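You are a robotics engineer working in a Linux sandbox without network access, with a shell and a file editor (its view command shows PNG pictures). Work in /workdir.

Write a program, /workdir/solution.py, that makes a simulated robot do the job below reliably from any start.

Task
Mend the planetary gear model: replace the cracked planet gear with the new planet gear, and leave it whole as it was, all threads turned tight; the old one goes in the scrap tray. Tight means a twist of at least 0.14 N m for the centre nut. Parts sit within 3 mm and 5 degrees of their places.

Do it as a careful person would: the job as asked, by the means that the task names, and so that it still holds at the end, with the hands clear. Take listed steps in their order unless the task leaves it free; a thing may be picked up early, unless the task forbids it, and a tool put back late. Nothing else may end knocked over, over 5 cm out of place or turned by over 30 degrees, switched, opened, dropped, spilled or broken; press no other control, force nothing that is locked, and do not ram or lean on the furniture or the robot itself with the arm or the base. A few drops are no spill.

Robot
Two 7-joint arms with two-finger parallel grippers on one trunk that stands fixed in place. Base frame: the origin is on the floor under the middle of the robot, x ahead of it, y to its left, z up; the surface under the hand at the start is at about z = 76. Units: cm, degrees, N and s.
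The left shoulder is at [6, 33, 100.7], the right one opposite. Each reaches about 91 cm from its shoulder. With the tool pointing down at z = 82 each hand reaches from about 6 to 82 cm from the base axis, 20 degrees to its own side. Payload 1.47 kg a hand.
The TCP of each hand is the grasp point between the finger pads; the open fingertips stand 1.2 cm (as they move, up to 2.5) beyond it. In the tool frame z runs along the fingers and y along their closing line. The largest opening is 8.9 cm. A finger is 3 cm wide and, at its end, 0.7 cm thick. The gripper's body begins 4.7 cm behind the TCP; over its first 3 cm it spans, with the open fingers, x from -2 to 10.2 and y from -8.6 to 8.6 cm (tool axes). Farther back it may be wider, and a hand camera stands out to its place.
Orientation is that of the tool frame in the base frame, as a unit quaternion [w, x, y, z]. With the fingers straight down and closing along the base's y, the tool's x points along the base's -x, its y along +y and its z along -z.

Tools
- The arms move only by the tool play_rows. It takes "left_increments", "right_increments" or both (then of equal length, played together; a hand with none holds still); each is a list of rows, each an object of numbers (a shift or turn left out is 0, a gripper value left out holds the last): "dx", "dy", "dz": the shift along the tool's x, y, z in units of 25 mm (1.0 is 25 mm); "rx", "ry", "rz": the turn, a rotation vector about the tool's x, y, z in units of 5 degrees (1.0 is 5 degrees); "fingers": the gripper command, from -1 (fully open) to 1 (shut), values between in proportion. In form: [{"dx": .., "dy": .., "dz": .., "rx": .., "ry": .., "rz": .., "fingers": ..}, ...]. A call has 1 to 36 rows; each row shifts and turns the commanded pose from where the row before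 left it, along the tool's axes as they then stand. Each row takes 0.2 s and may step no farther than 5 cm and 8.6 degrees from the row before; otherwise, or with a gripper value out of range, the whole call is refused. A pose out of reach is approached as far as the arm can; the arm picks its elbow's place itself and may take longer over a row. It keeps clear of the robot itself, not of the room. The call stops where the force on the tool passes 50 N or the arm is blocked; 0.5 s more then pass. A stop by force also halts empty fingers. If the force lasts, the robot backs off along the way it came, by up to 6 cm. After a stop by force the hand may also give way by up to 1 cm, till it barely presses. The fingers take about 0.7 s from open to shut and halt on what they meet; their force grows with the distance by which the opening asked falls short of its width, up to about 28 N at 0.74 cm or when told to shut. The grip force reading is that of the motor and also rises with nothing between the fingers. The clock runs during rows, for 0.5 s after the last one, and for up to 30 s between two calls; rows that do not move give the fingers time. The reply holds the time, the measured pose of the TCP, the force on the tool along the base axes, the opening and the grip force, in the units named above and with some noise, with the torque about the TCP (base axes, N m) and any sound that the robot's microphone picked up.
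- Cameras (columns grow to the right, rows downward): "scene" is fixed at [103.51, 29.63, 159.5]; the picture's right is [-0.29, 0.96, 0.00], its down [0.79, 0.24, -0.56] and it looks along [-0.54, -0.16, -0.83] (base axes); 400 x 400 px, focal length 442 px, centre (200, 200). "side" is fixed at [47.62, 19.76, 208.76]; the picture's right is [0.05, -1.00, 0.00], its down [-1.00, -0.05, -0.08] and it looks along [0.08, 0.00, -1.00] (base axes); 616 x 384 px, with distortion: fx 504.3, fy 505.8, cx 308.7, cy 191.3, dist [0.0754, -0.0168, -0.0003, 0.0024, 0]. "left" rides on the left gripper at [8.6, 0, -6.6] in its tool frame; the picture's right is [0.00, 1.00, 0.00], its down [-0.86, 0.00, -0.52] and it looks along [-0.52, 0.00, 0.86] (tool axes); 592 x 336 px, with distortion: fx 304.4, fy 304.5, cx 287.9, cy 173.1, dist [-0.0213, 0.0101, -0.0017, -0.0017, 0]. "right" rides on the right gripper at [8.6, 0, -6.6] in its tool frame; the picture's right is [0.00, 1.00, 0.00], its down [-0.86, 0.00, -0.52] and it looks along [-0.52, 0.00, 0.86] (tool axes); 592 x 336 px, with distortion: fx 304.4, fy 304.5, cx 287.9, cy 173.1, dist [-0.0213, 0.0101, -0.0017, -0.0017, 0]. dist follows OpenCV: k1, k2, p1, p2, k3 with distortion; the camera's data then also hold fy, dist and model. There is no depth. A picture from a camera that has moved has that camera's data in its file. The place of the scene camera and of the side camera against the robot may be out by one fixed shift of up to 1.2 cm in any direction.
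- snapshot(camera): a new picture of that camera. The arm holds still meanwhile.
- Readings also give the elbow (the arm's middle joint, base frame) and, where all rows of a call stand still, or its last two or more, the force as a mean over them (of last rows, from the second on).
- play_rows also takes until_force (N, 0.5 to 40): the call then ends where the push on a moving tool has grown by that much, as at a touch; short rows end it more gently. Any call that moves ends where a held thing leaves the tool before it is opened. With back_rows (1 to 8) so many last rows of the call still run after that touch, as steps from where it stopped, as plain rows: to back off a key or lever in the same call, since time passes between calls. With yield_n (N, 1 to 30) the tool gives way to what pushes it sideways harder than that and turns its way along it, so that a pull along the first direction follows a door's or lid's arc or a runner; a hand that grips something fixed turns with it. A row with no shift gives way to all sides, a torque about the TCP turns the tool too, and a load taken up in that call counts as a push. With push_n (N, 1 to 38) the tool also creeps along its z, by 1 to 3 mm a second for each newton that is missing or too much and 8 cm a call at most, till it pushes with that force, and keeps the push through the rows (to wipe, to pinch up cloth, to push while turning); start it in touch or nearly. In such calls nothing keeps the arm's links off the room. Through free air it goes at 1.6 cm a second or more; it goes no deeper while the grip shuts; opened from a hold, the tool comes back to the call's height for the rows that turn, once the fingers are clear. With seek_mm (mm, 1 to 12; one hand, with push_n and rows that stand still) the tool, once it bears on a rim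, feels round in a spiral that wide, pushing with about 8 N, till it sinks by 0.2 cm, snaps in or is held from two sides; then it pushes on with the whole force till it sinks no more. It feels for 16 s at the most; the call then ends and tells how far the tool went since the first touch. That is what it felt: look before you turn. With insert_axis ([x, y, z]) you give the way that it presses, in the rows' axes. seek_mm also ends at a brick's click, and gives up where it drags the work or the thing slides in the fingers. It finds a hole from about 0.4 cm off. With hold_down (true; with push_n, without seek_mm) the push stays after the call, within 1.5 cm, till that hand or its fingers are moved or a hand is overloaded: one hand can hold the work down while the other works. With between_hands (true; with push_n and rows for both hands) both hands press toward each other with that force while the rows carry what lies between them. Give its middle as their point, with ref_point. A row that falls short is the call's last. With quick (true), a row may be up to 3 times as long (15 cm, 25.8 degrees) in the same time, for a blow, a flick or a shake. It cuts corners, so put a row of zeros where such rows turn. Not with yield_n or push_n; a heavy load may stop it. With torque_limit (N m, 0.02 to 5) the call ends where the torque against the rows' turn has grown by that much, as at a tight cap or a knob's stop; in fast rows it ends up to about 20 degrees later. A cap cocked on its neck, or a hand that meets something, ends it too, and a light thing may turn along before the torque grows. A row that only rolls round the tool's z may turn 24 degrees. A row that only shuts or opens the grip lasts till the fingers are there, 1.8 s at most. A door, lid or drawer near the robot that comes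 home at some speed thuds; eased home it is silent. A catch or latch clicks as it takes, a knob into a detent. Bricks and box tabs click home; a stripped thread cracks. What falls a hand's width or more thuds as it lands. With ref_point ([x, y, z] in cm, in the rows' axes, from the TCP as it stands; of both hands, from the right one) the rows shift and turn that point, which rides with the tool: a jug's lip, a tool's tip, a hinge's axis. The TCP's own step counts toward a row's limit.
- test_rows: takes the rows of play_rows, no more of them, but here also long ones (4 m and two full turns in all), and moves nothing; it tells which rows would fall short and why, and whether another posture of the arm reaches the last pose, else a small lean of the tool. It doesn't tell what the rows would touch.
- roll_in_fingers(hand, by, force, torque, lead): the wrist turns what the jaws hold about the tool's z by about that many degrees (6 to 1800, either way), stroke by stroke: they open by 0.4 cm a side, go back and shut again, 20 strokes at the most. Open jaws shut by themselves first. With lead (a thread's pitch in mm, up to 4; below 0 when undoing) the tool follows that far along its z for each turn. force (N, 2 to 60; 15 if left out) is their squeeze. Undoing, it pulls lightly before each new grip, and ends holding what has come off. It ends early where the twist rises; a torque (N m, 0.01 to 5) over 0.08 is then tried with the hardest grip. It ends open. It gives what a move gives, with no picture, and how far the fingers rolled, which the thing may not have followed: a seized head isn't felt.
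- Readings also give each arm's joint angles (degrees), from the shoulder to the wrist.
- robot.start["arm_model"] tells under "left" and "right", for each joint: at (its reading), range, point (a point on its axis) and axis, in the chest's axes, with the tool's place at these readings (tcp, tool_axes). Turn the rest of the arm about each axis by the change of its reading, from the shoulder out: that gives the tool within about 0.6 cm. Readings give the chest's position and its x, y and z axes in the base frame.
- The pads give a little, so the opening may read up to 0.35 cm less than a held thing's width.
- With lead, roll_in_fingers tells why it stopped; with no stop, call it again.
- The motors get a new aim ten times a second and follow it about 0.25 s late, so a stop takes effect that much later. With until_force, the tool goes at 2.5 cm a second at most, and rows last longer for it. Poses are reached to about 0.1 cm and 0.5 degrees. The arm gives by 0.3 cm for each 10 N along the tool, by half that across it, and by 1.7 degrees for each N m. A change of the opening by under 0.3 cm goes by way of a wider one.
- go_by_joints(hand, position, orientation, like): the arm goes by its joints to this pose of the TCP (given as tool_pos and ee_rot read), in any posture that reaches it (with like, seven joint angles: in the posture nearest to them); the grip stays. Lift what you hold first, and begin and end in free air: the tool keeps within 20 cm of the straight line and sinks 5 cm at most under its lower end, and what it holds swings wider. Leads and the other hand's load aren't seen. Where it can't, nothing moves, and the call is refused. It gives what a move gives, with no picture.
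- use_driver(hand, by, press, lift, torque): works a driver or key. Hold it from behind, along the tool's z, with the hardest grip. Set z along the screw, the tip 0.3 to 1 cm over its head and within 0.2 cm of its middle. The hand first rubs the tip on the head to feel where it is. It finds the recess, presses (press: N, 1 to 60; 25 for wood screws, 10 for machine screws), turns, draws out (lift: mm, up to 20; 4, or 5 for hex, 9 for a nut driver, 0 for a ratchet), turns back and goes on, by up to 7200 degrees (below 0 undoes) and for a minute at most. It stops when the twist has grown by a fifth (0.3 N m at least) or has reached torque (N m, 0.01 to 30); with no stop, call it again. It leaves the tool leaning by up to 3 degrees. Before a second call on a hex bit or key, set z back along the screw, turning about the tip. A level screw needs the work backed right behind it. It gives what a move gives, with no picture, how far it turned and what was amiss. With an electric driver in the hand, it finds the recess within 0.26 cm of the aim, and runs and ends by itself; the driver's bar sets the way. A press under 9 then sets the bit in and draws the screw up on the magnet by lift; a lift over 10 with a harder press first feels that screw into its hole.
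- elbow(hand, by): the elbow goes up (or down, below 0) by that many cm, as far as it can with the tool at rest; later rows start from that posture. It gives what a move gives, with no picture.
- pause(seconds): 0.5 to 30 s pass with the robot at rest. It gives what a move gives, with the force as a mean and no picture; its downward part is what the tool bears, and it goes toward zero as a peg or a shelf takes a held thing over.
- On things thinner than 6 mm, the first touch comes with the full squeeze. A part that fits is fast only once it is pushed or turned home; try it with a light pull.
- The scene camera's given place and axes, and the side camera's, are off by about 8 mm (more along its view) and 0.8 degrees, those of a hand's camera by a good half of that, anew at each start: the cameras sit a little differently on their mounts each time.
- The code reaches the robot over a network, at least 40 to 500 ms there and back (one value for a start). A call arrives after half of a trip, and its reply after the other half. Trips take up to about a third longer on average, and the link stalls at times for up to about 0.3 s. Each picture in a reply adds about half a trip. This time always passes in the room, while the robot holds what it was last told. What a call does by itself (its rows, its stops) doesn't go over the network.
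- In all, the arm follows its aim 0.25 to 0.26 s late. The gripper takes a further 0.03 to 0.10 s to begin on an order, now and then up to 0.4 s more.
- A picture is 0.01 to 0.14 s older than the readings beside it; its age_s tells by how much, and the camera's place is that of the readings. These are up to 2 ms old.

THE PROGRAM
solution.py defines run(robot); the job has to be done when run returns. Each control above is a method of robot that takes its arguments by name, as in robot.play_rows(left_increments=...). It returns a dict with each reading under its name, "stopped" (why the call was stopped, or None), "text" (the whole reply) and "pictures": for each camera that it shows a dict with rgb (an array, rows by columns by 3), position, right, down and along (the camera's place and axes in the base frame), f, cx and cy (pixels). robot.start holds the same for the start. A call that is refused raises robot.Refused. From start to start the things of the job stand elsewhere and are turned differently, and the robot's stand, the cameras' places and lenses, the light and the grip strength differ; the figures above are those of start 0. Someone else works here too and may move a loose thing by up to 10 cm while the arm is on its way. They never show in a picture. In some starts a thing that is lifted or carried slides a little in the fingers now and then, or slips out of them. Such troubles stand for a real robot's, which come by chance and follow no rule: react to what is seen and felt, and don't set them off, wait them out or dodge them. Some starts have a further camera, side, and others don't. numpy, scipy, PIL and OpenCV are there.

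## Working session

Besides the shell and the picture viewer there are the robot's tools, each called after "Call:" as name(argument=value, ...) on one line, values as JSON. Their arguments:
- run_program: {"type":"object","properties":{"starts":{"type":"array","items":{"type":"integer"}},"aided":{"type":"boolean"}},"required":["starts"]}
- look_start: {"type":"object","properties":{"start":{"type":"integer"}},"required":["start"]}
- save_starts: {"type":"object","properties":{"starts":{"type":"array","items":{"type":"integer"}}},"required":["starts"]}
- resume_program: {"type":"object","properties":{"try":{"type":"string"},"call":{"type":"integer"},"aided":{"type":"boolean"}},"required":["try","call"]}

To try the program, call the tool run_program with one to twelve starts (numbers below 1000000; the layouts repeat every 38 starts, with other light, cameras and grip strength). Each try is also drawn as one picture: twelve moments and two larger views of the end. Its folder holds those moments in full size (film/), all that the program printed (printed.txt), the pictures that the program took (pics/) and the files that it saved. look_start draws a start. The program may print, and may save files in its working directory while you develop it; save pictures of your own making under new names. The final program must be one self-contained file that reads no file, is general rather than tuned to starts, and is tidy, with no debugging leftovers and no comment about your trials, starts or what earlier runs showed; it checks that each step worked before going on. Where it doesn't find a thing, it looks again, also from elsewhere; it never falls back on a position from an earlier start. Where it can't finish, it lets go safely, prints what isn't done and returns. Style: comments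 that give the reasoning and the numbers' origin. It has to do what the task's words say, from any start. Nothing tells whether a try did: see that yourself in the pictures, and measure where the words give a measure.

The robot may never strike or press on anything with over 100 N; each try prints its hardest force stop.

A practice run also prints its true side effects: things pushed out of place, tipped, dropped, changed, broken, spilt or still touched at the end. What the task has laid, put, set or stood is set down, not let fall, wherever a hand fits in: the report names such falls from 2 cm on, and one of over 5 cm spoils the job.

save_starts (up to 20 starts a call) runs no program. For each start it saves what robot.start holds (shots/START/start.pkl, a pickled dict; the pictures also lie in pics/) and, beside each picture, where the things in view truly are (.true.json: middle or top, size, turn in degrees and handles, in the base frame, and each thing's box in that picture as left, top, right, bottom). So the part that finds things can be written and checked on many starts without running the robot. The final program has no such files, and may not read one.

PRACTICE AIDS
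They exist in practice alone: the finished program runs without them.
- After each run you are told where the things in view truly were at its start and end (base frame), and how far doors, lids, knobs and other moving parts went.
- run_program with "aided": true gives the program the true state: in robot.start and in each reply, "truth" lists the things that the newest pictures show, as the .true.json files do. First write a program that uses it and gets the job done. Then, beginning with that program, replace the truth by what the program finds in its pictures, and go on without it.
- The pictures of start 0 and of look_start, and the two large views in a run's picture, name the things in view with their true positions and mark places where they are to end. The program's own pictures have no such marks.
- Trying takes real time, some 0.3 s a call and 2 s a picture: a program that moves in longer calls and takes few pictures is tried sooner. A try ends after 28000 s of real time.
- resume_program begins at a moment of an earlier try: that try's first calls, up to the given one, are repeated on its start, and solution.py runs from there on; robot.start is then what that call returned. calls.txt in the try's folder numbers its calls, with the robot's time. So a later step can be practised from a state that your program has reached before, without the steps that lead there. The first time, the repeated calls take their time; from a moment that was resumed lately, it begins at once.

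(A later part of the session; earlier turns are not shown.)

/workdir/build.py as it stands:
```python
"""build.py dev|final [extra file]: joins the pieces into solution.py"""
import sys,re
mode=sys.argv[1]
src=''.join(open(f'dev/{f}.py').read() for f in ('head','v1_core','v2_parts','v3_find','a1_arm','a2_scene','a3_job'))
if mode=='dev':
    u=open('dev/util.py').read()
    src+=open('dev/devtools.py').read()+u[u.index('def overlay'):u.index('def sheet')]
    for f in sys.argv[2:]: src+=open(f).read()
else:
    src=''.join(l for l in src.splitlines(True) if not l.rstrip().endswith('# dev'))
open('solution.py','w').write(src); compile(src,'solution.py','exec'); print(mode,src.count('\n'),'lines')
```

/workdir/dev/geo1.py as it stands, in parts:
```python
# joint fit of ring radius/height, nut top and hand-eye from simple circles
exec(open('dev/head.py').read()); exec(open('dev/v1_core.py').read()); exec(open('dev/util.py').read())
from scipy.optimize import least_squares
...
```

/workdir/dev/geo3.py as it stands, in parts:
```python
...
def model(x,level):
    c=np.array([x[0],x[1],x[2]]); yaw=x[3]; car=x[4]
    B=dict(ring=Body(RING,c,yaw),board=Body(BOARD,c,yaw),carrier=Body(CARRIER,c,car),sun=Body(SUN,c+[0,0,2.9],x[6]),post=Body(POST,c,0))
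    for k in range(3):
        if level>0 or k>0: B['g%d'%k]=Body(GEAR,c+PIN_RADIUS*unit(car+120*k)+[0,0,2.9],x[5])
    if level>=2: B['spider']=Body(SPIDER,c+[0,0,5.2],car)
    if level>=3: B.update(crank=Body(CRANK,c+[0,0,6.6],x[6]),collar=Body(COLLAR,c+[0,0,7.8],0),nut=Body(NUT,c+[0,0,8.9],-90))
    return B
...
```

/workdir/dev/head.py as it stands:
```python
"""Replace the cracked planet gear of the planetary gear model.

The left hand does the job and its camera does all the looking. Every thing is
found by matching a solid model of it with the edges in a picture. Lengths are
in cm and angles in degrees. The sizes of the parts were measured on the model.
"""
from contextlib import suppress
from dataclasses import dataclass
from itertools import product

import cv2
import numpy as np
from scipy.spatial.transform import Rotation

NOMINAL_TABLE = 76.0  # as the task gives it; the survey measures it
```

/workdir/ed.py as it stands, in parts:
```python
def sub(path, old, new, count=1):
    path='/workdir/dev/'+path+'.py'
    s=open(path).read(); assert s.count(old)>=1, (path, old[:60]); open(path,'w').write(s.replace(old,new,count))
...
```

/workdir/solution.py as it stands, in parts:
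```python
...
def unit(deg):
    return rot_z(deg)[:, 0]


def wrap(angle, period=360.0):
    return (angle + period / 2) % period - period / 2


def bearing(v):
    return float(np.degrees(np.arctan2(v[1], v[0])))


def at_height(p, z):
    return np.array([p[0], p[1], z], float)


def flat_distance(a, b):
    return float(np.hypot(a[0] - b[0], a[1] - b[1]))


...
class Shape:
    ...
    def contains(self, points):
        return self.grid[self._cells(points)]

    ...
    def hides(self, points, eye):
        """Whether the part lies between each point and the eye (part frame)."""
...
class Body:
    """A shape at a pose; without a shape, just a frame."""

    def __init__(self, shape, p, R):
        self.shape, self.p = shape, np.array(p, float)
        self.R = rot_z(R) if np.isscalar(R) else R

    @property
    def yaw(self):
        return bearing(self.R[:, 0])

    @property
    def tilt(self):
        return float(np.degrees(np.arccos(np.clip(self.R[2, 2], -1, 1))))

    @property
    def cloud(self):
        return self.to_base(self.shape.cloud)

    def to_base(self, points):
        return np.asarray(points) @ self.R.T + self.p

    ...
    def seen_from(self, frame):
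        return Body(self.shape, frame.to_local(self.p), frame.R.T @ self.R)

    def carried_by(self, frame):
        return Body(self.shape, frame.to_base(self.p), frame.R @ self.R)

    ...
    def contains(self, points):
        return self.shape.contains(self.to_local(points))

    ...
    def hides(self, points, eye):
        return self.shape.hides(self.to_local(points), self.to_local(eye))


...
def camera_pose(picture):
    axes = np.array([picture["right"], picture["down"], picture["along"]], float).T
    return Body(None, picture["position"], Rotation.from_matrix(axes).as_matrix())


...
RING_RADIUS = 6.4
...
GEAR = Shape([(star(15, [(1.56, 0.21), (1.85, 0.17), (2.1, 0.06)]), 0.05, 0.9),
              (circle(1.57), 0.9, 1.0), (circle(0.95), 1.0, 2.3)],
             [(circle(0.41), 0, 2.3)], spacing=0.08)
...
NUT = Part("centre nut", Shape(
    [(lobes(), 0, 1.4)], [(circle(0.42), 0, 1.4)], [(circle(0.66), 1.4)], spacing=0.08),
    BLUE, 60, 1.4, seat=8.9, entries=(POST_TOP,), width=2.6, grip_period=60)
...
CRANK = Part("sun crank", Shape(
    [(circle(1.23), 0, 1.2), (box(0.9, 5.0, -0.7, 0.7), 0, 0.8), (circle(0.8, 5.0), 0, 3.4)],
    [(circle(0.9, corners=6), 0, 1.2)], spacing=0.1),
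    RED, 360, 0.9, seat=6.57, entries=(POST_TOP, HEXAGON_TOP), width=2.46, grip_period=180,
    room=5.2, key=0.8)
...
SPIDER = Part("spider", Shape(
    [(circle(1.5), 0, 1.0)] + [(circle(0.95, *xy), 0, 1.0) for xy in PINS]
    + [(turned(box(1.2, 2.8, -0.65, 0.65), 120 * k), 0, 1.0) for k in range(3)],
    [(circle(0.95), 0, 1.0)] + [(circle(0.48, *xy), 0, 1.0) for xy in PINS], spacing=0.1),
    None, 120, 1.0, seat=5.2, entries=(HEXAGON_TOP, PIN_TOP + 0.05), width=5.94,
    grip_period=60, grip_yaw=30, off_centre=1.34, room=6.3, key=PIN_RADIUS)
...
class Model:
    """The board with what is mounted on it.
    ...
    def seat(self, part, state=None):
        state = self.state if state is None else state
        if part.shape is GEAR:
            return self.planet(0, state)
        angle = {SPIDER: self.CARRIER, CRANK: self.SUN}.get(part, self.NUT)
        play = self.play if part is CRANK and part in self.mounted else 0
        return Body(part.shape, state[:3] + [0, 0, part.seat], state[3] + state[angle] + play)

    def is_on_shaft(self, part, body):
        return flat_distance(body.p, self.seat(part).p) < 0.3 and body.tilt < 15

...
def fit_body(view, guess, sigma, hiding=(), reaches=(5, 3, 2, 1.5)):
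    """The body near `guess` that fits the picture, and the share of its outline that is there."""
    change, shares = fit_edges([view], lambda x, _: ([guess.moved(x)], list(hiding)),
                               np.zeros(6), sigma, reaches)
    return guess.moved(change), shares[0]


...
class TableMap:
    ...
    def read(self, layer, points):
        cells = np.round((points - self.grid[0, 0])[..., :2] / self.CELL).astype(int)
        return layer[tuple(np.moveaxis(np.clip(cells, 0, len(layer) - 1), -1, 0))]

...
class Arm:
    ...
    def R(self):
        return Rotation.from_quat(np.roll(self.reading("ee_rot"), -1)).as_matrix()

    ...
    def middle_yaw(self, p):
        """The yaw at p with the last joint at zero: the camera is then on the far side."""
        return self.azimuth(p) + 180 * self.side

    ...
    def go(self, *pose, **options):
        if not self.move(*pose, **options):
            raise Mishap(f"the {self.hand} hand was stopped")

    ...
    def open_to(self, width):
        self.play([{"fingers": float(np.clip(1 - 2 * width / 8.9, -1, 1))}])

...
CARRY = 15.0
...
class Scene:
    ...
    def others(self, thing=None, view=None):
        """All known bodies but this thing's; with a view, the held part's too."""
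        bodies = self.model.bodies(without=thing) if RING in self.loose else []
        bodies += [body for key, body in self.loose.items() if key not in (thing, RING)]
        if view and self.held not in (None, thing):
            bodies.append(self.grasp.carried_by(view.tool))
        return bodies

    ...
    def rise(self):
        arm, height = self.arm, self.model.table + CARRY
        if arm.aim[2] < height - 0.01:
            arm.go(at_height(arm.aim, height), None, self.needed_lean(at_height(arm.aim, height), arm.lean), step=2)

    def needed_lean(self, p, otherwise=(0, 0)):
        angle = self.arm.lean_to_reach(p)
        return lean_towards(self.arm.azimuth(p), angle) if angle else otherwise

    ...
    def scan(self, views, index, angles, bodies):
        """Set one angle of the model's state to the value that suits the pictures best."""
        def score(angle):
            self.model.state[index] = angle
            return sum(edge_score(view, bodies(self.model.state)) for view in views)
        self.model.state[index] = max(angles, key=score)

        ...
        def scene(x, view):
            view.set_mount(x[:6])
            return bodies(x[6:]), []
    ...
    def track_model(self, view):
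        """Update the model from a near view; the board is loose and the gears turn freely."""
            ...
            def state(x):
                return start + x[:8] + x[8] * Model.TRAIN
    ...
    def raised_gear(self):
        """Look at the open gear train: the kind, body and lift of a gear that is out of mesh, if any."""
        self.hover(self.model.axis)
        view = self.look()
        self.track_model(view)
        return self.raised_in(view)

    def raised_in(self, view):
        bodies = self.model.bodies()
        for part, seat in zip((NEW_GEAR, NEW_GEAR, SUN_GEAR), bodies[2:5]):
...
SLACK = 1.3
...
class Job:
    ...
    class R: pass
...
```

```bash
cd /workdir; sed -n 1,340p dev/a3_job.py
```

```text
# ---------------------------------------------------------------------------
# Handling
# ---------------------------------------------------------------------------

UP = np.array([0.0, 0.0, 1.0])
# The thread: M8, right-handed; from tight, the nut comes free after 6.2 turns.
PITCH, THREAD_LENGTH = 0.125, 0.77
# Aiming this much too low presses on the nut with about 8 N. The board is loose and
# weighs only 8 N; without the press it would turn and wander along with the nut.
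PRESS = 0.5
# The task asks for 0.14 N m. The twist rises to 0.2 over the thread's last 30 degrees,
# which is how the nut is found, and beyond that steeply.
TIGHT = 0.23
# Shifts along x and y, and turns (cm at the part's key), for a part that does not slip on.
NUDGES = [np.zeros(3)] * 2 + [size * sign * way for size in (0.06, 0.12, 0.18)
                              for way in np.eye(3)[::-1] for sign in (1, -1)]
# The fingers open this much wider than what they are to take.
SLACK = 1.3
# The hand leans about its closing line from 25 degrees with the camera down to 50 with it up;
# beyond that the camera or the wrist would come within 2 cm of the table.
LEANS = np.arange(-25, 51, 5)


def hand_points(width, slack):
    """The outside of fingertips, knuckles, gripper body and wrist (tool frame), with margins."""
    def patch(x0, x1, y0, y1, z, spacing):
        x, y = np.meshgrid(np.arange(x0, x1 + 0.01, spacing), np.arange(y0, y1 + 0.01, spacing))
        half = np.c_[x.ravel(), y.ravel(), np.full(x.size, z)]
        return np.vstack([half, half * [1, -1, 1]])
    tip, opening = fingertip(width), width + slack
    return np.vstack([patch(-1.6, 1.6, width / 2 + 0.2, opening / 2 + 1.0, tip, 0.2),
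                      patch(-2.0, 2.0, width / 2 + 0.3, opening / 2 + 4.5, tip - 4.2, 0.5),
                      patch(-2.5, 11.0, 0, 9.0, -4.7, 0.5),
                      *(np.c_[circle(2 + 0.45 * back), np.full(48, -back)] for back in range(8, 27))])


def righting_lean(grasp):
    """The lean that brings a part held like this nearest to upright, and the tilt that is left."""
    tilts = [grasp.carried_by(Body(None, np.zeros(3), tool_axes(0, lean_towards(180, angle)))).tilt
             for angle in LEANS]
    return LEANS[np.argmin(tilts)], min(tilts)


class Job:
    def __init__(self, robot):
        self.arm, self.other_arm = Arm(robot, "left"), Arm(robot, "right")
        self.scene = Scene(robot, self.arm)
        self.model = self.scene.model
        self.as_found = self.first_sight = None
        self.rescues = []
        self.nut_tight = False

    # -- planning ----------------------------------------------------------

    def overlap(self, part, width, p, R):
        """How much higher the open hand would have to be to clear all but this part."""
        hand = p + hand_points(width, SLACK) @ R.T
        return max((self.scene.top_over(hand, part) - hand[:, 2]).max(), 0)

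    def best_pose(self, part, poses, preferred_yaw):
        """Of the hand poses (p, yaw, lean) that the arm allows, a clear one near this yaw."""
        arm = self.arm

        def cost(pose):
            p, yaw, lean = pose
            R = tool_axes(yaw, lean)
            return (1e5 * (abs(yaw - arm.middle_yaw(p)) > arm.ROLL) + 1e4 * (not arm.reaches(p, R))
                    + 1e3 * min(self.overlap(part, part.width, p, R), 5) + abs(yaw - preferred_yaw))

        poses = [(p, arm.middle_yaw(p) + wrap(yaw - arm.middle_yaw(p)), lean) for p, yaw, lean in poses]
        note("   pose cost", round(min(map(cost, poses))))  # dev
        return min(poses, key=cost)

    def grip_pose(self, part, body):
        arm = self.arm
        angle = arm.lean_to_reach(body.p + (part.tip + fingertip(part.width)) * UP)
        poses = []
        for yaw in body.yaw + part.grip_yaw + np.arange(0, 360, part.grip_period):
            # A lean is about the closing line, and brings a corner of the 3 cm wide fingertip lower.
            lean, corner = lean_towards(yaw + 180, angle), 1.5 * unit(angle)[1]
            closing = yaw + (90 if abs(wrap(yaw + 90 - body.yaw, 120)) < 1 else -90)
            tip = body.p + part.tip * UP + corner * (UP - unit(yaw)) + part.off_centre * unit(closing)
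            poses.append((tip - fingertip(part.width) * tool_axes(yaw, lean)[:, 2], yaw, lean))
        if angle or part is CRANK:
            preferred = arm.middle_yaw(body.p)
        elif part.shape is GEAR and flat_distance(body.p, self.model.axis) < RING_RADIUS:
            preferred = arm.middle_yaw(body.p) + wrap(bearing(self.model.axis - body.p) - arm.middle_yaw(body.p))
        elif part is NUT and self.model.is_on_shaft(part, body):
            preferred = arm.middle_yaw(body.p) - arm.ROLL
        else:
            preferred = arm.yaw
        return self.best_pose(part, poses, preferred)

    def is_hemmed_in(self, part, body):
        """Whether something leaves no room for the usual grip on a part that is off its shaft."""
        p, yaw, lean = self.grip_pose(part, body)
        return (not self.model.is_on_shaft(part, body)
                and self.overlap(part, part.width, p, tool_axes(yaw, lean)) > 0.1)

    def rescue_pose(self, part, body):
        """Hand pose and grip width for a part that lies awkwardly: clear, deep, and good for righting it."""
        arm, middle, choices = self.arm, body.cloud.mean(0), []
        yaws = arm.middle_yaw(middle) + np.arange(-arm.ROLL, arm.ROLL + 1, 5)
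        for yaw, angle, aside in product(yaws, (-25, 0, 25), (0, -0.5, 0.5, -1, 1)):
            lean = lean_towards(yaw + 180, angle)
            R = tool_axes(yaw, lean)
            x, y, _ = ((body.cloud - middle) @ R).T
            y = y[np.abs(x - aside) < 1.8]
            width = np.ptp(y) + 0.2
            # The fingertips go 0.8 cm past its middle where there is room, and at least to it.
            p = middle + R @ [aside, (y.min() + y.max()) / 2, 0.8 - fingertip(width)]
            lift = self.overlap(part, width, p - 0.15 * UP, R)
            tilt = righting_lean(body.seen_from(Body(None, p, R)))[1]
            unfit = not arm.reaches(p, R) or width > 7.6
            # A grip that has been tried in vain is not chosen again.
            tried = sum(np.linalg.norm(p - old[0]) < 0.4 and abs(wrap(yaw - old[1], 180)) < 12
                        for old in self.rescues)
            cost = 1e4 * unfit + 300 * max(lift - 0.8, 0) + 10 * (lift + abs(aside)) + tilt + 40 * tried
            choices.append((cost, (p + lift * UP, yaw, lean), width, p))
        _, pose, width, p = min(choices, key=lambda choice: choice[0])
        note("   rescue cost", round(_))  # dev
        self.rescues.append((p, pose[1]))
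        return pose, width

    def placing_pose(self, target, period, preferred_yaw):
        """The hand pose that brings the held part to the target, turned by any multiple of period."""
        grasp, poses = self.scene.grasp, []
        for turn in np.arange(0, 360, period):
            R = rot_z(turn) @ target.R @ grasp.R.T
            poses.append((target.p - R @ grasp.p, *yaw_and_lean(R)))
        return self.best_pose(self.scene.held, poses, preferred_yaw)

    # -- picking -----------------------------------------------------------

    def close_on(self, body, pose, width):
        """From over the body, go down to the pose and shut the fingers."""
        arm, (p, yaw, lean) = self.arm, pose
        above = at_height(p, arm.aim[2])
        arm.go(above, yaw, self.scene.needed_lean(above, lean))
        arm.open_to(width + SLACK)
        arm.go(at_height(p, min(p[2] + np.ptp(body.cloud[:, 2]) + 1, above[2])), yaw, lean, step=2, rest=1)
        arm.go(p, step=0.4, until_force=6)
        arm.settle()
        arm.open_to(0)
        note("grip", arm.p, round(yaw), lean.round(), "w", round(width, 2), arm.width, "F", arm.reading("force"))  # dev

    def pick_fallen(self, part, body):
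        arm, scene = self.arm, self.scene
        scene.fallen.add(part)
        scene.hover(body.cloud.mean(0))
        self.close_on(body, *self.rescue_pose(part, body))
        if arm.is_empty:
            raise Mishap(f"the fingers missed the {part.name}")
        scene.held, scene.grasp = part, scene.loose.pop(part).seen_from(Body(None, arm.p, arm.R))
        self.draw_off()

    def pick(self, part, body):
        arm, scene = self.arm, self.scene
        in_model = flat_distance(body.p, self.model.axis) < RING_RADIUS
        self.close_on(body, self.grip_pose(part, body), part.width)
        # The nut may be caught on its lobes, which are 0.3 cm wider than its flats.
        if abs(arm.width - part.width) > 0.35:
            if not arm.is_empty and not in_model:
                scene.fallen.add(part)
            raise Mishap(f"the fingers missed the {part.name}")
        if part is NUT and self.model.is_on_shaft(part, body):
            body = self.unscrew(body)
        # While the part still rests on something, its height is known and one view fixes the rest.
        view = scene.look()
        tilt = 1.5 if in_model else 0.05
        centred = body.p + view.tool.R[:, 1] * ((view.tool.p - body.p) @ view.tool.R[:, 1]) * (part is not SPIDER)
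        body, share = fit_body(view, Body(part.shape, centred, body.R), [0.2, 0.2, 0.01, tilt, tilt, 5],
                               scene.others(part))
        scene.held, scene.grasp = part, body.seen_from(view.tool)
        self.first_sight = self.seen_in_hand(view)
        note("   grasp", scene.grasp.p.round(2), "share", round(share, 2), "tilt", round(body.tilt, 1), "off axis", ((body.p - self.model.seat(part).p) @ view.tool.R).round(2) if in_model else "")  # dev
        dev_overlay("grasp " + part.name, view, [body], scene.others(part))  # dev
        scene.loose.pop(part, None)
        if part in self.model.mounted:
            self.model.mounted.remove(part)
        self.draw_off()

    def held_body(self):
        return self.scene.grasp.carried_by(Body(None, self.arm.p, self.arm.R))

    def draw_off(self):
        """Lift the held part off its shaft, if any, never pulling as hard as the board weighs (8 N)."""
        arm, part, body = self.arm, self.scene.held, self.held_body()
        if flat_distance(body.p, self.model.axis) > RING_RADIUS:
            return
        on_shaft, low = self.model.is_on_shaft(part, body), arm.aim[2]
        if on_shaft and body.tilt > 1.5:
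            # The crank sags towards its handle, and would bind if it were drawn off like that.
            spin, pivot = np.degrees(np.cross(body.R[:, 2], UP)), body.p + 0.6 * UP
            arm.go(pivot + rot_vec(spin) @ (arm.aim - pivot), None, arm.lean + spin[:2], turn=2)
        shaft = PIN_TOP if part.shape is GEAR else POST_TOP
        top = low + max(self.model.table + shaft + 0.4 - body.p[2], 0.1)
        for _ in range(6):
            if arm.move(at_height(arm.aim, top), step=0.4, until_force=5):
                break
            self.check_width()
            # The arm gives by 0.015 cm for each newton sideways, so this takes the side load off.
            arm.play([{}] * 3)
            arm.go(arm.aim + 0.015 * arm.reading("force") * [1, 1, 0])
        else:
            raise Mishap(f"the {part.name} does not come off")
        if on_shaft and not self.is_free(part):
            self.push_down(low)
            self.release()
            raise Mishap(f"the {part.name} binds on its shaft")

    def is_free(self, part):
        """Feel sideways: the sun and the carrier weigh too little to be felt if they have come along."""
        arm, start = self.arm, self.arm.aim
        # Only a move away from the post cannot be followed by the carrier turning.
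        way = bearing(self.held_body().p - self.model.axis) if part.shape is GEAR else arm.yaw + 90
        # The board slides at about 5 N.
        free = arm.move(start + 1.5 * unit(way), step=0.2, until_force=2.5)
        self.check_width()
        note("   free", part.name, free, (arm.p - start).round(2))  # dev
        if not free:
            arm.go(start, step=0.2)
        return free

    def check_width(self):
        if self.arm.is_empty:
            raise Mishap("the part has left the fingers")

    def seen_in_hand(self, view):
        """Where the held part's outline lies in the picture, and the share of it found."""
        expected = self.scene.grasp.carried_by(view.tool)
        body, share = fit_body(view, expected, [0.2, 0.2, 0.2, 4, 4, 4])
        dev_overlay("in hand", view, [body])  # dev
        rim = expected.shape.edges(1e3 * UP)[0]
        return view.project(body.to_base(rim)), share

    def check_grasp(self, view):
        """A slide along the line of sight hardly shows, so any slide calls for a fresh grip."""
        self.check_width()
        pixels, share = self.seen_in_hand(view)
        slide = np.linalg.norm(pixels - self.first_sight[0], axis=1).mean()
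        note("   slide px", round(slide, 2), "share", round(share, 2), "w", self.arm.width)  # dev
        if slide > 2 or share < 0.7 * self.first_sight[1]:  # 2 px are 0.08 cm
            raise Mishap(f"the {self.scene.held.name} has slid in the fingers")

    # -- putting down ------------------------------------------------------

    def carry(self, p, yaw, lean, floor=0.0):
        """Bring the hand over p, keeping low so that a part that slips out cannot fall far."""
        arm, scene, table_map = self.arm, self.scene, self.scene.map
        part = scene.held
        # The hand cuts corners by about 0.5 cm; it keeps 0.75 off sideways and 1.2 above.
        relief = self.model.table + 1.2 + np.maximum(
            cv2.dilate(table_map.relief(scene.others(part)), disk(3)), floor)
        points = np.vstack([hand_points(arm.width, 0), scene.grasp.cloud])
        length, angle = flat_distance(p, arm.aim), abs(yaw - arm.yaw) + np.linalg.norm(lean - arm.lean)
        shares = np.linspace(0, 1, int(max(length / 1.0, angle / 7.5)) + 2)
        poses = [(at_height(arm.aim + share * (p - arm.aim), 0), arm.yaw + share * (yaw - arm.yaw),
                  arm.lean + share * (lean - arm.lean)) for share in shares]
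        lowest = []
        for place, *turn in poses:
            hand = place + points @ tool_axes(*turn).T
            lowest.append((table_map.read(relief, hand) - hand[:, 2]).max())
        # The way climbs and sinks by 1.5 cm a row at the most.
        rows_apart = np.abs(np.subtract.outer(np.arange(len(poses)), np.arange(len(poses))))
        heights = np.max(lowest - 1.5 * np.maximum(rows_apart - 1, 0), axis=1)
        note("   carry", np.round(length), round(angle), (heights - self.model.table).round().astype(int)[::3])  # dev
        arm.follow([(at_height(place, z), *turn) for (place, *turn), z in zip(poses, heights)])
        self.check_width()

    def release(self):
        arm, scene = self.arm, self.scene
        part = scene.held
        scene.held, scene.loose[part] = None, self.held_body()
        arm.open_to(arm.width + SLACK)
        scene.rise()

    def set_down(self, p):
        """Go down until the held part touches, which it should do with the hand at p."""
        arm = self.arm
        if arm.aim[2] > p[2] + 1.5:
            arm.go(p + 1.5 * UP, step=0.5, rest=1, until_force=5)
        if arm.move(p - 1.5 * UP, step=0.15, until_force=3):
            raise Mishap("nothing is under the part")
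        self.check_width()
        note("   touch", round(arm.p[2] - p[2], 2))  # dev
        self.release()

    def upright_pose(self, part, spot):
        # The crank goes back one way round only, so it is laid down the way it sits in the model.
        seated = self.model.seat(part).R
        target = Body(part.shape, spot - at_height(seated @ part.shape.middle, 0) * (part is CRANK), seated)
        turned_as_seated = yaw_and_lean(target.R @ self.scene.grasp.R.T)[0]
        middle = self.arm.middle_yaw(spot)
        preferred = middle + wrap(turned_as_seated - middle) if part is CRANK else self.arm.yaw
        return self.placing_pose(target, 15, preferred)

    def righting_pose(self, part, spot):
        """Leans a part that was taken up askew towards upright; let go, it tips onto its base."""
        arm, grasp, poses = self.arm, self.scene.grasp, []
        angle = righting_lean(grasp)[0]
        for yaw in arm.middle_yaw(spot) + np.arange(-150, 151, 30):
            lean = lean_towards(yaw + 180, angle)
            cloud = grasp.cloud @ tool_axes(yaw, lean).T
            poses.append((spot - at_height(cloud.mean(0), cloud[:, 2].min()), yaw, lean))
        return self.best_pose(part, poses, arm.middle_yaw(spot) + 60)

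    def park(self, part):
        spot = self.scene.parking_spot(part)
        p, yaw, lean = (self.righting_pose if part in self.scene.fallen else self.upright_pose)(part, spot)
        note("   park", spot.round(1), round(yaw), lean.round())  # dev
        self.carry(p, yaw, lean)
        self.set_down(p)

    def scrap(self, part):
        arm, scene = self.arm, self.scene
        for _ in range(3):
            tray = scene.loose[TRAY]
            # The tray has 2.6 cm to spare around the gear; 1.5 of them may save a lean.
            spot = tray.p + TRAY_FLOOR * UP
            if arm.lean_to_reach(spot + 8 * UP):
                spot = spot - 1.5 * unit(arm.azimuth(spot))
            p, yaw, lean = self.placing_pose(Body(part.shape, spot, 0), 15, arm.yaw)
            if arm.lean_to_reach(p + 4 * UP):
                yaw, lean = arm.middle_yaw(p), scene.needed_lean(p + 4 * UP)
                p = at_height(spot - tool_axes(yaw, lean) @ scene.grasp.p, p[2])
            self.carry(p, yaw, lean, floor=TRAY.shape.height)
            seen = scene.recognise(scene.look(), TRAY, tray.p, 10)
            if seen is None:
                break
            scene.loose[TRAY] = seen
            if flat_distance(seen.p, tray.p) < 0.7:
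                return self.set_down(p)
        raise Mishap("the scrap tray is not where it was")

    # -- mounting ----------------------------------------------------------

    def seating_pose(self, part):
```

```bash
cd /workdir; sed -n 341,660p dev/a3_job.py
```

```text
        arm, seat = self.arm, self.model.seat(part)
        middle = arm.middle_yaw(seat.p)
        if part is NEW_GEAR:
            preferred = middle + wrap(bearing(self.model.axis - seat.p) - middle)
        else:
            preferred = middle + arm.ROLL if part is NUT else arm.yaw
        p, yaw, lean = self.placing_pose(seat, part.period, preferred)
        if np.linalg.norm(lean) > 6 or abs(yaw - middle) > arm.ROLL:
            raise Mishap(f"the {part.name} needs another grip")
        return p, yaw, lean

    def push_down(self, z):
        """Go down to z gently; a side load from a chamfer stops the hand too, so it tries on."""
        arm = self.arm
        for _ in range(4):
            before = arm.p[2]
            if arm.move(at_height(arm.aim, z), step=0.25, until_force=4):
                break
            self.check_width()
            if before - arm.p[2] < 0.05:
                break
        return arm.p[2] - z

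    def slip_on(self, part, rest_height):
        """Lower the held part over its shaft, stage by stage, until it rests at that height."""
        arm, scene = self.arm, self.scene
        heights = [entry + 0.2 for entry in part.entries] + [rest_height - 0.15]
        p, yaw, lean = self.seating_pose(part)
        self.carry(p, yaw, lean)
        arm.go(p + (heights[0] + 0.3 - part.seat) * UP, step=0.5, rest=2, until_force=5)
        view = scene.look()
        self.check_grasp(view)
        scene.track_model(view)
        p, yaw, lean = self.seating_pose(part)
        for stage, (upper, lower) in enumerate(zip(heights, heights[1:])):
            # The first stage is a round hole. Once on its pin, the gear can only turn.
            guided = part is NEW_GEAR and stage > 0
            for dx, dy, turn in NUDGES:
                if (turn and stage == 0) or ((dx or dy) and guided):
                    continue
                start = at_height(arm.aim, p[2]) if guided else p + [dx, dy, 0]
                arm.go(start + (upper - part.seat) * UP, yaw + np.degrees(turn / part.key), lean, rest=1)
                if not guided:
                    arm.settle()
                short = self.push_down(p[2] + lower - part.seat)
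                note("   stage", part.name, stage, np.round([dx, dy, turn], 2), "short", round(short, 2), "off(tool)", ((arm.p - p) @ arm.R)[:2].round(2), "F", arm.reading("force") @ arm.R.round())  # dev
                if short < 0.27:
                    break
            else:
                if part is CRANK and stage > 0:
                    # The sun may have jumped a tooth, which shows only in its hexagon, half a flat on.
                    self.model.state[Model.SUN] += 30 * np.sign((self.as_found - self.model.state)[Model.SUN])
                raise Mishap(f"the {part.name} does not go on")

    def mount(self, part):
        self.slip_on(part, part.seat)
        turn = (self.as_found - self.model.state)[Model.SUN]
        if part is CRANK and abs(turn) > 1.5:
            # Turning the crank back to where it stood brings all the gears back with it.
            self.arm.go(None, self.arm.yaw + turn, turn=2, torque_limit=0.15)
            self.model.state += Model.TRAIN * turn / Model.TRAIN[Model.SUN]
        self.release()

    def remesh(self, part, body, lift):
        """Turn a gear that rests on other teeth, step by step, until it goes down between them."""
        arm = self.arm
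        if part is SUN_GEAR:
            # Closing on the hexagon turns the sun to the angle that it ought to have.
            body = Body(SUN, body.p, self.model.state[3] + self.model.state[Model.SUN])
        self.close_on(body, self.grip_pose(part, body), part.width)
        start, yaw = arm.aim, arm.yaw
        for turn in sorted(range(-12, 13, 3), key=abs):
            arm.go(start + 0.15 * UP, yaw + turn, rest=1)
            short = self.push_down(start[2] - lift - 0.15)
            note("   remesh", turn, round(short, 2))  # dev
            if short < 0.4:
                break
        arm.open_to(part.width + SLACK)
        self.scene.rise()

    # -- the nut -----------------------------------------------------------

    def turn_nut(self, yaw, turn=23.0, **options):
        """Turn the gripped nut to this yaw, pressing on it and following the thread."""
        arm, start, before = self.arm, self.arm.aim, self.arm.yaw
        arm.go(start - PRESS * UP, step=0.25)
        through = arm.move(arm.aim + PITCH * (yaw - before) / 360 * UP, yaw, turn=turn, **options)
        note("   turned", round(before), round(arm.yaw), "w", arm.width, "F", arm.reading("force"), "M", arm.reading("moment")[2], "dp", (arm.p - start).round(2))  # dev
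        arm.go(start + PITCH * (arm.yaw - before) / 360 * UP, step=0.25)
        self.check_nut()
        return through

    def regrip_nut(self, direction):
        """Open, turn back by whole flats as far as the wrist allows, and grip again.

        Returns the torque sensor's reading with the fingers open.
        """
        arm, axis = self.arm, self.model.axis
        limit = arm.middle_yaw(axis) - direction * arm.ROLL
        arm.open_to(NUT.width + SLACK)
        arm.go(at_height(axis, arm.aim[2]), limit + direction * ((direction * (arm.yaw - limit)) % 60), (0, 0), turn=23)
        arm.settle()
        zero = arm.twist(1)
        arm.open_to(0)
        self.check_nut()
        return zero

    def nut_is_free(self):
        """A light pull: the nut either comes along or is held by the thread."""
        arm, low = self.arm, self.arm.aim
        free = arm.move(low + 0.5 * UP, step=0.1, until_force=3)
        self.check_nut()
        arm.go(low)
        note("   pull", free)  # dev
        return free

    def check_nut(self):
        if abs(self.arm.width - NUT.width) > 0.45:
            raise Mishap("the nut has left the fingers")

    def unscrew(self, body):
        """Undo the gripped nut until it is free. Returns its body, still in the fingers."""
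        arm = self.arm
        grasp = body.seen_from(Body(None, arm.aim, tool_axes(arm.yaw)))
        free_at = arm.aim[2] + THREAD_LENGTH - (body.p[2] - self.model.seat(NUT).p[2])
        self.nut_tight = False
        self.turn_nut(arm.yaw + 40, turn=4)
        for _ in range(12):
            self.turn_nut(arm.middle_yaw(body.p) + arm.ROLL)
            if arm.aim[2] > free_at - 2 * PITCH and self.nut_is_free():
                return grasp.carried_by(Body(None, arm.p, arm.R))
            self.regrip_nut(1)
        raise Mishap("the nut does not come off")

    def screw_on(self, part):
        arm, scene = self.arm, self.scene
        self.slip_on(part, part.seat + THREAD_LENGTH + 0.05)
        end, height = arm.middle_yaw(self.model.axis) - arm.ROLL, arm.aim[2]
        for _ in range(3):
            self.push_down(arm.aim[2] - 0.2)
            self.turn_nut(max(arm.yaw - 90, end), turn=15)
            if not self.nut_is_free():
                break
        else:
            if arm.p[2] < height - 0.4:
                # After a fall it may be upside down, and that way round it slides over the thread.
                scene.grasp = scene.grasp.turned_over()
                scene.fallen.add(NUT)
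            raise Mishap("the nut's thread does not catch")
        scene.held, scene.loose[NUT] = None, self.model.seat(NUT)
        self.run_down()

    def run_down(self):
        """Screw the nut down its thread, stroke by stroke, and tighten it."""
        arm = self.arm
        end = arm.middle_yaw(self.model.axis) - arm.ROLL
        zeros = []
        for stroke in range(16):
            if stroke > 1:
                # The board follows the grip, so this also takes it back to where it stood.
                self.model.state[:2] += np.clip((self.as_found - self.model.state)[:2], -0.07, 0.07)
            zeros.append(self.regrip_nut(-1))
            # One call of 36 rows at 7 degrees; from 0.1 N m the hand then stops 10 degrees short of tight.
            limit = np.clip(0.1 + np.mean(zeros) - arm.twist(2), 0.05, 0.15)
            if self.turn_nut(max(arm.yaw - 240, end + 45), turn=7, torque_limit=float(limit)):
                continue
            if self.tighten(np.mean(zeros)):
                arm.open_to(NUT.width + SLACK)
                self.scene.rise()
                return
        raise Mishap("the nut does not come tight")

    def tighten(self, zero):
        """Turn on in small steps, feeling the twist; False if it does not build up."""
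        arm, start = self.arm, self.arm.aim
        arm.go(start - PRESS * UP, step=0.25)
        twists = [0.0]
        for _ in range(28):
            arm.go(None, arm.yaw - (1.0 if max(twists) > 0.15 else 2.0))
            twists.append(arm.twist(2) - zero)
            if twists[-1] > TIGHT:
                twists[-1] = arm.twist(4) - zero
            note("   twist", round(arm.yaw, 1), round(twists[-1], 3))  # dev
            if twists[-1] > TIGHT or (len(twists) > 12 and max(twists) < 0.1):
                break
        arm.go(start, step=0.25)
        self.nut_tight = max(twists[-1], np.mean(twists[-5:]) + 0.05) > TIGHT
        return self.nut_tight

    # -- the steps ---------------------------------------------------------

    def back_off(self):
        """After a mishap: keep a part that is still held, else open; then go straight up."""
        arm, scene = self.arm, self.scene
        arm.play([{}] * 3)
        if scene.held and arm.is_empty:
            scene.fallen.add(scene.held)
            scene.loose[scene.held], scene.held = self.held_body(), None
        if scene.held:
            self.draw_off()
        else:
            arm.open_to(max(arm.width + 0.8, 4))
            scene.rise()

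    def let_go(self):
        """Put down whatever is held, in a free place or else right below, and take the hand away."""
        arm, scene = self.arm, self.scene
        with suppress(Mishap, Unfinished):
            self.back_off()
            if scene.held:
                self.park(scene.held)
        with suppress(Mishap):
            if scene.held:
                arm.move(at_height(arm.aim, self.model.table + 2.5), step=0.25, until_force=3)
                self.release()
            scene.rise()
            arm.go(arm.aim + 6 * UP, None, scene.needed_lean(arm.aim + 6 * UP))

    def attempt(self, what, step):
        """Repeat the step until it says that all is well."""
        note("=====", what, "t", self.arm.reply["time_s"])  # dev
        upset = False
        for _ in range(12):
            try:
                if upset:
                    self.back_off()
                upset = False
                if step():
                    return
            except Mishap as mishap:
                print(f"While {what}: {mishap}; trying again.")
                note("MISHAP", what, mishap)  # dev
                upset = True
        raise Unfinished(f"{what} did not succeed")

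    def bring(self, part, put, arrived):
        """Take the part and put it; whether a fresh look then shows that it has arrived."""
        scene = self.scene
        if scene.held:
            self.park(scene.held)
        # Drawing a part off can lift the gears next to it out of mesh.
        raised = put == self.mount and CRANK not in self.model.mounted and scene.raised_gear()
        if raised:
            self.remesh(*raised)
            return False
        if part not in scene.fallen:
            far_end = scene.locate(TRAY) if part is OLD_GEAR else scene.loose.get(part)
            scene.map_table((self.model.axis + far_end.p) / 2 if far_end else self.model.axis)
        body = scene.locate(part)
        if arrived(part, body):
            return True
        if part in scene.fallen or self.is_hemmed_in(part, body):
            self.pick_fallen(part, body)
            self.park(part)
            return False
        self.pick(part, body)
        put(part)
        return arrived(part, scene.locate(part))

    def is_parked(self, part, body):
        return part not in self.scene.fallen and flat_distance(body.p, self.model.axis) > 12

    def is_scrapped(self, part, body):
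        tray = self.scene.loose.get(TRAY)
        return tray is not None and (np.abs(tray.to_local(body.p)[:2]) < [5, 4]).all()

    def is_mounted(self, part, body):
        return part in self.model.mounted and (part is not NUT or self.nut_tight)

    def get_ready(self):
        # The right hand starts over the work area, so it moves to its own side first.
        self.other_arm.unwind(self.other_arm.shoulder + [30, -3, 10])
        self.arm.unwind(self.arm.shoulder + HOME)
        return True

    def survey(self):
        scene = self.scene
        scene.survey()
        self.as_found = self.model.state.copy()
        scene.locate(TRAY)
        scene.locate(NEW_GEAR)
        scene.map_table(self.model.axis + 18 * unit(0))
        return True

    def steps(self):
        """The job: what each step is, and a function that tells whether it has been done."""
        def bring(part, put, arrived):
            return lambda: self.bring(part, put, arrived)

        scrap = bring(OLD_GEAR, self.scrap, self.is_scrapped)
        return [("getting ready", self.get_ready), ("surveying the table", self.survey),
                *((f"taking the {part.name} off", bring(part, self.park, self.is_parked))
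                  for part in (NUT, COLLAR, CRANK, SPIDER)),
                ("scrapping the cracked gear", scrap),
                *((f"putting the {part.name} on", bring(part, self.mount, self.is_mounted))
                  for part in (NEW_GEAR, SPIDER, CRANK, COLLAR)),
                ("screwing the nut on", bring(NUT, self.screw_on, self.is_mounted)),
                ("checking that the cracked gear is still in the tray", scrap)]


def run(robot):
    dev_start(robot)  # dev
    job = Job(robot)
    steps = job.steps()
    try:
        while steps:
            job.attempt(*steps[0])
            del steps[0]
        print("The gear model is mended.")
    except Unfinished as reason:
        print(f"Stopped because {reason}. Not done: {'; '.join(what for what, _ in steps)}.")
    finally:
        job.let_go()
    dev_end(job)  # dev
```

```bash
cd /workdir; cat ed.py; cat an.sh cl.sh sm.sh; cp -r dev dev_bak5; python - <<'E'
from ed import *
sub('a3_job','''        body, share = fit_body(view, Body(part.shape, centred, body.R), [0.2, 0.2, 0.01, tilt, tilt, 5],
                               scene.others(part))
''','''        body = fit_body(view, Body(part.shape, centred, body.R), [0.2, 0.2, 0.01, tilt, tilt, 5],
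                        scene.others(part))[0]
''')
sub('a3_job','''"share", round(share, 2), "tilt", round(body.tilt, 1), "off axis"''','''"share", round(self.first_sight[1], 2), "tilt", round(body.tilt, 1), "off axis"''')
sub('a2_scene','''        self.track_model(view)
        return self.raised_in(view)

    def raised_in(self, view):
        bodies''','''        self.track_model(view)
        bodies''')
s=open('dev/head.py').read()
open('dev/head.py','w').write(s.rstrip('\n')+'\n\n\n')
E
python build.py final; awk 'length>110' solution.py | wc -l; awk 'length>120' solution.py | wc -l; python -m pyflakes solution.py 2>&1 | head; python -m pycodestyle --version 2>&1 | head -1
```

```text
def sub(path, old, new, count=1):
    path='/workdir/dev/'+path+'.py'
    s=open(path).read(); assert s.count(old)>=1, (path, old[:60]); open(path,'w').write(s.replace(old,new,count))
def between(path, a, b, new):
    path='/workdir/dev/'+path+'.py'
    s=open(path).read(); i=s.index(a); j=s.index(b,i) if b else len(s); open(path,'w').write(s[:i]+new+s[j:])
#!/bin/bash
# an.sh prefix: anomalies and margins
for d in runs/$1*; do echo "## $d $(grep END $d/log.txt) $(grep ' twist' $d/log.txt | tail -1)"; sed 's/  */ /g; s/\[ /[/g; s/ \]/]/g' $d/log.txt | awk '/stage/{for(i=1;i<=NF;i++) if($i=="short" && $(i+1)>0.2) print} /MISHAP|STOP|DROP|examined|rescue/{print} /pose cost/{if($3>150)print}' | cut -c1-${2:-150}; done
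grep -h "confirm" runs/$1*/log.txt | sed 's/  */ /g' | awk '{n=$2; for(i=1;i<=NF;i++){if($i=="share")s=$(i+1); if($i=="colour")c=$(i+1)}; print n, s, c}' | sort -k1,1 -k2n | awk '{k=$1; if(k!=last){printf "\n%s:", k; n=0}; last=k; if(n++<6) printf " %s/%s", $2, $3}'; echo
#!/bin/bash
# cl.sh run pattern [width]
sed 's/  */ /g; s/\[ /[/g; s/ \]/]/g' runs/$1/log.txt | grep -E "$2" | cut -c1-${3:-140}
#!/bin/bash
# sm.sh run-prefix [grep -E pattern]: compact summary of each run dir
for d in runs/$1*; do echo "## $d"; sed 's/  */ /g; s/\[ /[/g; s/ \]/]/g' $d/log.txt | grep -E "${2:-stage|MISHAP|STOP|twist|slide|END|pull}" | awk '/twist/{printf "%s ",$3; t=1; next}{if(t)print ""; t=0; print}' | cut -c1-${3:-130}; done
final 1956 lines
11
0
python3.13: No module named pyflakes
python3.13: No module named pycodestyle
```

```bash
cd /workdir; awk 'length>108{print FILENAME": "NR": "length}' solution.py | wc -l; awk 'length>108' solution.py; python - <<'E'
import ast,re,collections
s=open('solution.py').read(); t=ast.parse(s)
words=collections.Counter(re.findall(r'[A-Za-z_]\w*',s))
defs=set()
for n in ast.walk(t):
    if isinstance(n,(ast.FunctionDef,ast.ClassDef)): defs.add(n.name)
    if isinstance(n,ast.Name) and isinstance(n.ctx,ast.Store): defs.add(n.id)
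    if isinstance(n,ast.Attribute) and isinstance(n.ctx,ast.Store): defs.add(n.attr)
print('once only:',[d for d in defs if words[d]<2])
for f in ast.walk(t):
    if isinstance(f,ast.FunctionDef):
        st={n.id for n in ast.walk(f) if isinstance(n,ast.Name) and isinstance(n.ctx,ast.Store)}|{a.arg for a in f.args.args}
        ld={n.id for n in ast.walk(f) if isinstance(n,ast.Name) and isinstance(n.ctx,ast.Load)}
        u=st-ld-{'_','self'}
        if u: print(f.name,u)
E
```

```text
13
        around = self.read(labels, np.array([self.centre + 14.5 * unit(angle) for angle in range(0, 360, 15)]))
            return np.any([body.hides(self.grid.reshape(-1, 3), view.p) for body in bodies], 0).reshape(seen.shape)
        self.camera_in_tool = camera_pose(robot.start["pictures"][arm.hand]).seen_from(Body(None, arm.p, arm.R))
            arm.go(at_height(arm.aim, height), None, self.needed_lean(at_height(arm.aim, height), arm.lean), step=2)
        for index, period, part in ((Model.CARRIER, 120, SPIDER), (Model.SUN, 360, CRANK), (Model.NUT, 60, NUT)):
            body, better = max((fit_body(view, guess, [0.02, 0.02, 0.2, 2, 2, 4], hiding) for guess in guesses[:4]),
            sunk = np.any([cloud[:, 2] < self.model.table, *(other.contains(cloud) for other in others)], 0).mean()
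        for candidate in [big for big in (SPIDER, CRANK) if big in self.model.mounted and big is not part] + [part]:
            preferred = arm.middle_yaw(body.p) + wrap(bearing(self.model.axis - body.p) - arm.middle_yaw(body.p))
        """Hand pose and grip width for a part that lies awkwardly: clear, deep, and good for righting it."""
        centred = body.p + view.tool.R[:, 1] * ((view.tool.p - body.p) @ view.tool.R[:, 1]) * (part is not SPIDER)
                    self.model.state[Model.SUN] += 30 * np.sign((self.as_found - self.model.state)[Model.SUN])
        arm.go(at_height(axis, arm.aim[2]), limit + direction * ((direction * (arm.yaw - limit)) % 60), (0, 0), turn=23)
once only: ['run']
is_scrapped {'part'}
is_mounted {'body'}
```

```bash
cd /workdir; awk 'length>100' solution.py | wc -l; awk 'length>100 && length<=108' solution.py
```

```text
59
        # Grey things stay under 0.03 in strength, cream is near 0.1, and bright colours are over 0.3.
SUN_GEAR = Part("sun gear", SUN, YELLOW, 60, 3.8, seat=0, entries=(), width=1.42, tip=6.7, grip_period=60)
        self.play = 0.0  # the mounted crank's angle against the sun; its hexagon is 0.14 cm oversize
        np.add.at(outline, tuple(cells.T), -(turned(tangents[:, :2], yaw) @ [1, 1j]) ** 2 / len(rim))
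    """Poses in any attitude, within 3 cm of `centre` and over floor(points), that suit the views."""
    shifts = [tuple((np.clip(cells(view, places, centre), -reach, reach) + reach).T) for view in views]
            mask[tuple((np.clip(cells(view, middle + cloud @ R.T, middle), -half, half) + half).T)] = 1
    """Points on the level through `centre` where this hue has turned up between two views from one pose."""
        slope = np.hypot(cv2.Sobel(light, cv2.CV_32F, 1, 0), cv2.Sobel(light, cv2.CV_32F, 0, 1)).max(2) / 8
            rows.append(dict(zip(("dx", "dy", "dz", "rx", "ry", "rz"), map(float, [*shift, *spin]))))
        """Trim the command until the hand is within 0.025 cm of its aim; it sticks up to 0.15 off."""
LOOKOUTS = [(62, 15), (62, 42), (62, -12), (44, 15), (78, 15), (44, 42), (44, -12), (76, 42), (72, -12)]
        # The picture's own position is up to 0.1 cm at odds with the reading that the arm is steered by.
        """Bring the hand over p at carrying height; where it has to lean, the camera goes outside."""
            self.scan(views[:2], index, np.arange(0, period, 2.0), lambda state: [model.seat(part, state)])
            x, shares = fit_edges([view], lambda x, _: (model.bodies(state(x)), hiding), np.zeros(9),
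            model.state = max(states, key=lambda state: edge_score(view, model.bodies(state)[2:], hiding))
        """Look at the open gear train: the kind, body and lift of a gear that is out of mesh, if any."""
            guesses = [seat.moved(np.array([0, 0, lift, 0, 0, turn])) for lift in np.arange(0.5, 2.1, 0.1)
        floors = [(self.model.frame(self.model.state)[1], BOARD_TOP), (self.loose.get(TRAY), TRAY_FLOOR)]
            # Before the survey the camera may be 2 cm off along its view, which tells in a near one.
            poses = [likely_poses(view, thing, at_height(centre, self.model.table + lift), radius)[0]
            body = share > 0.35 and self.arm.lean_to_reach(guess.p) < 40 and self.inspect(thing, guess.p)
        """Look for the part near p from three sides, whichever way it lies: a score and its body."""
            change, (share,) = fit_edges(views, lambda x, _: ([guess.moved(x)], others), np.zeros(6),
                  for place in changed_places(before, view, at_height(xy, self.model.table), part.hue)]
                score, body = max((score, body), self.examine(part, place), key=lambda found: found[0])
        """Bring the map up to date around xy; the fingers hide what is over 11 cm nearer than the hand."""
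        # Best is near the model, yet with the gripper's body (11 cm) off clutter and the table's edge.
                spot = grid[usable][(cost - 1.5 * np.minimum(room, candidate.room + 1.5))[usable].argmin()]
                      *(np.c_[circle(2 + 0.45 * back), np.full(48, -back)] for back in range(8, 27))])
        poses = [(p, arm.middle_yaw(p) + wrap(yaw - arm.middle_yaw(p)), lean) for p, yaw, lean in poses]
            # A lean is about the closing line, and brings a corner of the 3 cm wide fingertip lower.
            tip = body.p + part.tip * UP + corner * (UP - unit(yaw)) + part.off_centre * unit(closing)
            cost = 1e4 * unfit + 300 * max(lift - 0.8, 0) + 10 * (lift + abs(aside)) + tilt + 40 * tried
        """The hand pose that brings the held part to the target, turned by any multiple of period."""
        arm.go(at_height(p, min(p[2] + np.ptp(body.cloud[:, 2]) + 1, above[2])), yaw, lean, step=2, rest=1)
        """Lift the held part off its shaft, if any, never pulling as hard as the board weighs (8 N)."""
        """Feel sideways: the sun and the carrier weigh too little to be felt if they have come along."""
        length, angle = flat_distance(p, arm.aim), abs(yaw - arm.yaw) + np.linalg.norm(lean - arm.lean)
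        target = Body(part.shape, spot - at_height(seated @ part.shape.middle, 0) * (part is CRANK), seated)
        p, yaw, lean = (self.righting_pose if part in self.scene.fallen else self.upright_pose)(part, spot)
                arm.go(start + (upper - part.seat) * UP, yaw + np.degrees(turn / part.key), lean, rest=1)
                    # The sun may have jumped a tooth, which shows only in its hexagon, half a flat on.
            # One call of 36 rows at 7 degrees; from 0.1 N m the hand then stops 10 degrees short of tight.
        """Put down whatever is held, in a free place or else right below, and take the hand away."""
```

```bash
cd /workdir; python - <<'E'
from ed import *
sub('v3_find','''        around = self.read(labels, np.array([self.centre + 14.5 * unit(angle) for angle in range(0, 360, 15)]))
        bare = np.isin(labels, around) & (labels > 0)
''','''        around = np.array([self.centre + 14.5 * unit(angle) for angle in range(0, 360, 15)])
        bare = np.isin(labels, self.read(labels, around)) & (labels > 0)
''')
sub('v3_find','''            return np.any([body.hides(self.grid.reshape(-1, 3), view.p) for body in bodies], 0).reshape(seen.shape)
''','''            points = self.grid.reshape(-1, 3)
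            return np.any([body.hides(points, view.p) for body in bodies], 0).reshape(seen.shape)
''')
sub('a2_scene','''        self.camera_in_tool = camera_pose(robot.start["pictures"][arm.hand]).seen_from(Body(None, arm.p, arm.R))
''','''        self.camera_in_tool = camera_pose(robot.start["pictures"][arm.hand]).seen_from(arm.tool)
''')
sub('a1_arm','''    @property
    def width(self):
''','''    @property
    def tool(self):
        return Body(None, self.p, self.R)

    @property
    def width(self):
''')
sub('a3_job','''seen_from(Body(None, arm.p, arm.R))''','''seen_from(arm.tool)''')
sub('a3_job','''carried_by(Body(None, self.arm.p, self.arm.R))''','''carried_by(self.arm.tool)''')
sub('a3_job','''grasp.carried_by(Body(None, arm.p, arm.R))''','''grasp.carried_by(arm.tool)''')
sub('a2_scene','''        arm, height = self.arm, self.model.table + CARRY
        if arm.aim[2] < height - 0.01:
            arm.go(at_height(arm.aim, height), None, self.needed_lean(at_height(arm.aim, height), arm.lean), step=2)
''','''        arm = self.arm
        above = at_height(arm.aim, self.model.table + CARRY)
        if arm.aim[2] < above[2] - 0.01:
            arm.go(above, None, self.needed_lean(above, arm.lean), step=2)
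''')
sub('a2_scene','''        for index, period, part in ((Model.CARRIER, 120, SPIDER), (Model.SUN, 360, CRANK), (Model.NUT, 60, NUT)):
            self.scan(views[:2], index, np.arange(0, period, 2.0), lambda state: [model.seat(part, state)])
''','''        for index, part in ((Model.CARRIER, SPIDER), (Model.SUN, CRANK), (Model.NUT, NUT)):
            self.scan(views[:2], index, np.arange(0, part.period, 2.0),
                      lambda state: [model.seat(part, state)])
''')
sub('a2_scene','''            body, better = max((fit_body(view, guess, [0.02, 0.02, 0.2, 2, 2, 4], hiding) for guess in guesses[:4]),
                               key=lambda found: found[1])
''','''            fits = [fit_body(view, guess, [0.02, 0.02, 0.2, 2, 2, 4], hiding) for guess in guesses[:4]]
            body, better = max(fits, key=lambda found: found[1])
''')
sub('a2_scene','''            sunk = np.any([cloud[:, 2] < self.model.table, *(other.contains(cloud) for other in others)], 0).mean()
''','''            inside = [other.contains(cloud) for other in others]
            sunk = np.any([cloud[:, 2] < self.model.table, *inside], 0).mean()
''')
sub('a2_scene','''        for candidate in [big for big in (SPIDER, CRANK) if big in self.model.mounted and big is not part] + [part]:
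''','''        to_come = [big for big in (SPIDER, CRANK) if big in self.model.mounted and big is not part]
        for candidate in [*to_come, part]:
''')
sub('a3_job','''        if angle or part is CRANK:
            preferred = arm.middle_yaw(body.p)
        elif part.shape is GEAR and flat_distance(body.p, self.model.axis) < RING_RADIUS:
            preferred = arm.middle_yaw(body.p) + wrap(bearing(self.model.axis - body.p) - arm.middle_yaw(body.p))
        elif part is NUT and self.model.is_on_shaft(part, body):
            preferred = arm.middle_yaw(body.p) - arm.ROLL
''','''        middle = arm.middle_yaw(body.p)
        if angle or part is CRANK:
            preferred = middle
        elif part.shape is GEAR and flat_distance(body.p, self.model.axis) < RING_RADIUS:
            preferred = middle + wrap(bearing(self.model.axis - body.p) - middle)
        elif part is NUT and self.model.is_on_shaft(part, body):
            preferred = middle - arm.ROLL
''')
sub('a3_job','''"""Hand pose and grip width for a part that lies awkwardly: clear, deep, and good for righting it."""''','''"""Hand pose and width for a part that lies awkwardly: clear, deep, and good for righting it."""''')
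sub('a3_job','''        centred = body.p + view.tool.R[:, 1] * ((view.tool.p - body.p) @ view.tool.R[:, 1]) * (part is not SPIDER)
''','''        closing = view.tool.R[:, 1]
        centred = body.p + closing * ((view.tool.p - body.p) @ closing) * (part is not SPIDER)
''')
sub('a3_job','''                    self.model.state[Model.SUN] += 30 * np.sign((self.as_found - self.model.state)[Model.SUN])
''','''                    state = self.model.state
                    state[Model.SUN] += 30 * np.sign((self.as_found - state)[Model.SUN])
''')
sub('a3_job','''        arm.open_to(NUT.width + SLACK)
        arm.go(at_height(axis, arm.aim[2]), limit + direction * ((direction * (arm.yaw - limit)) % 60), (0, 0), turn=23)
''','''        yaw = limit + direction * ((direction * (arm.yaw - limit)) % 60)
        arm.open_to(NUT.width + SLACK)
        arm.go(at_height(axis, arm.aim[2]), yaw, (0, 0), turn=23)
''')
E
python build.py final; awk 'length>108' solution.py; grep -n "Body(None, arm.p\|Body(None, self.arm.p" dev/*.py
```

```text
final 1969 lines
dev/a2_scene.py:31:        tool = Body(None, self.arm.p, camera_pose(picture).R @ self.camera_in_tool.R.T)
dev/probe_cam.py:10:        c = cam.seen_from(Body(None, arm.p, arm.R))
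dev/probe_jam.py:15:        scene.grasp = Body(part.shape, body.p, body.yaw).seen_from(Body(None, arm.p, arm.R))
```

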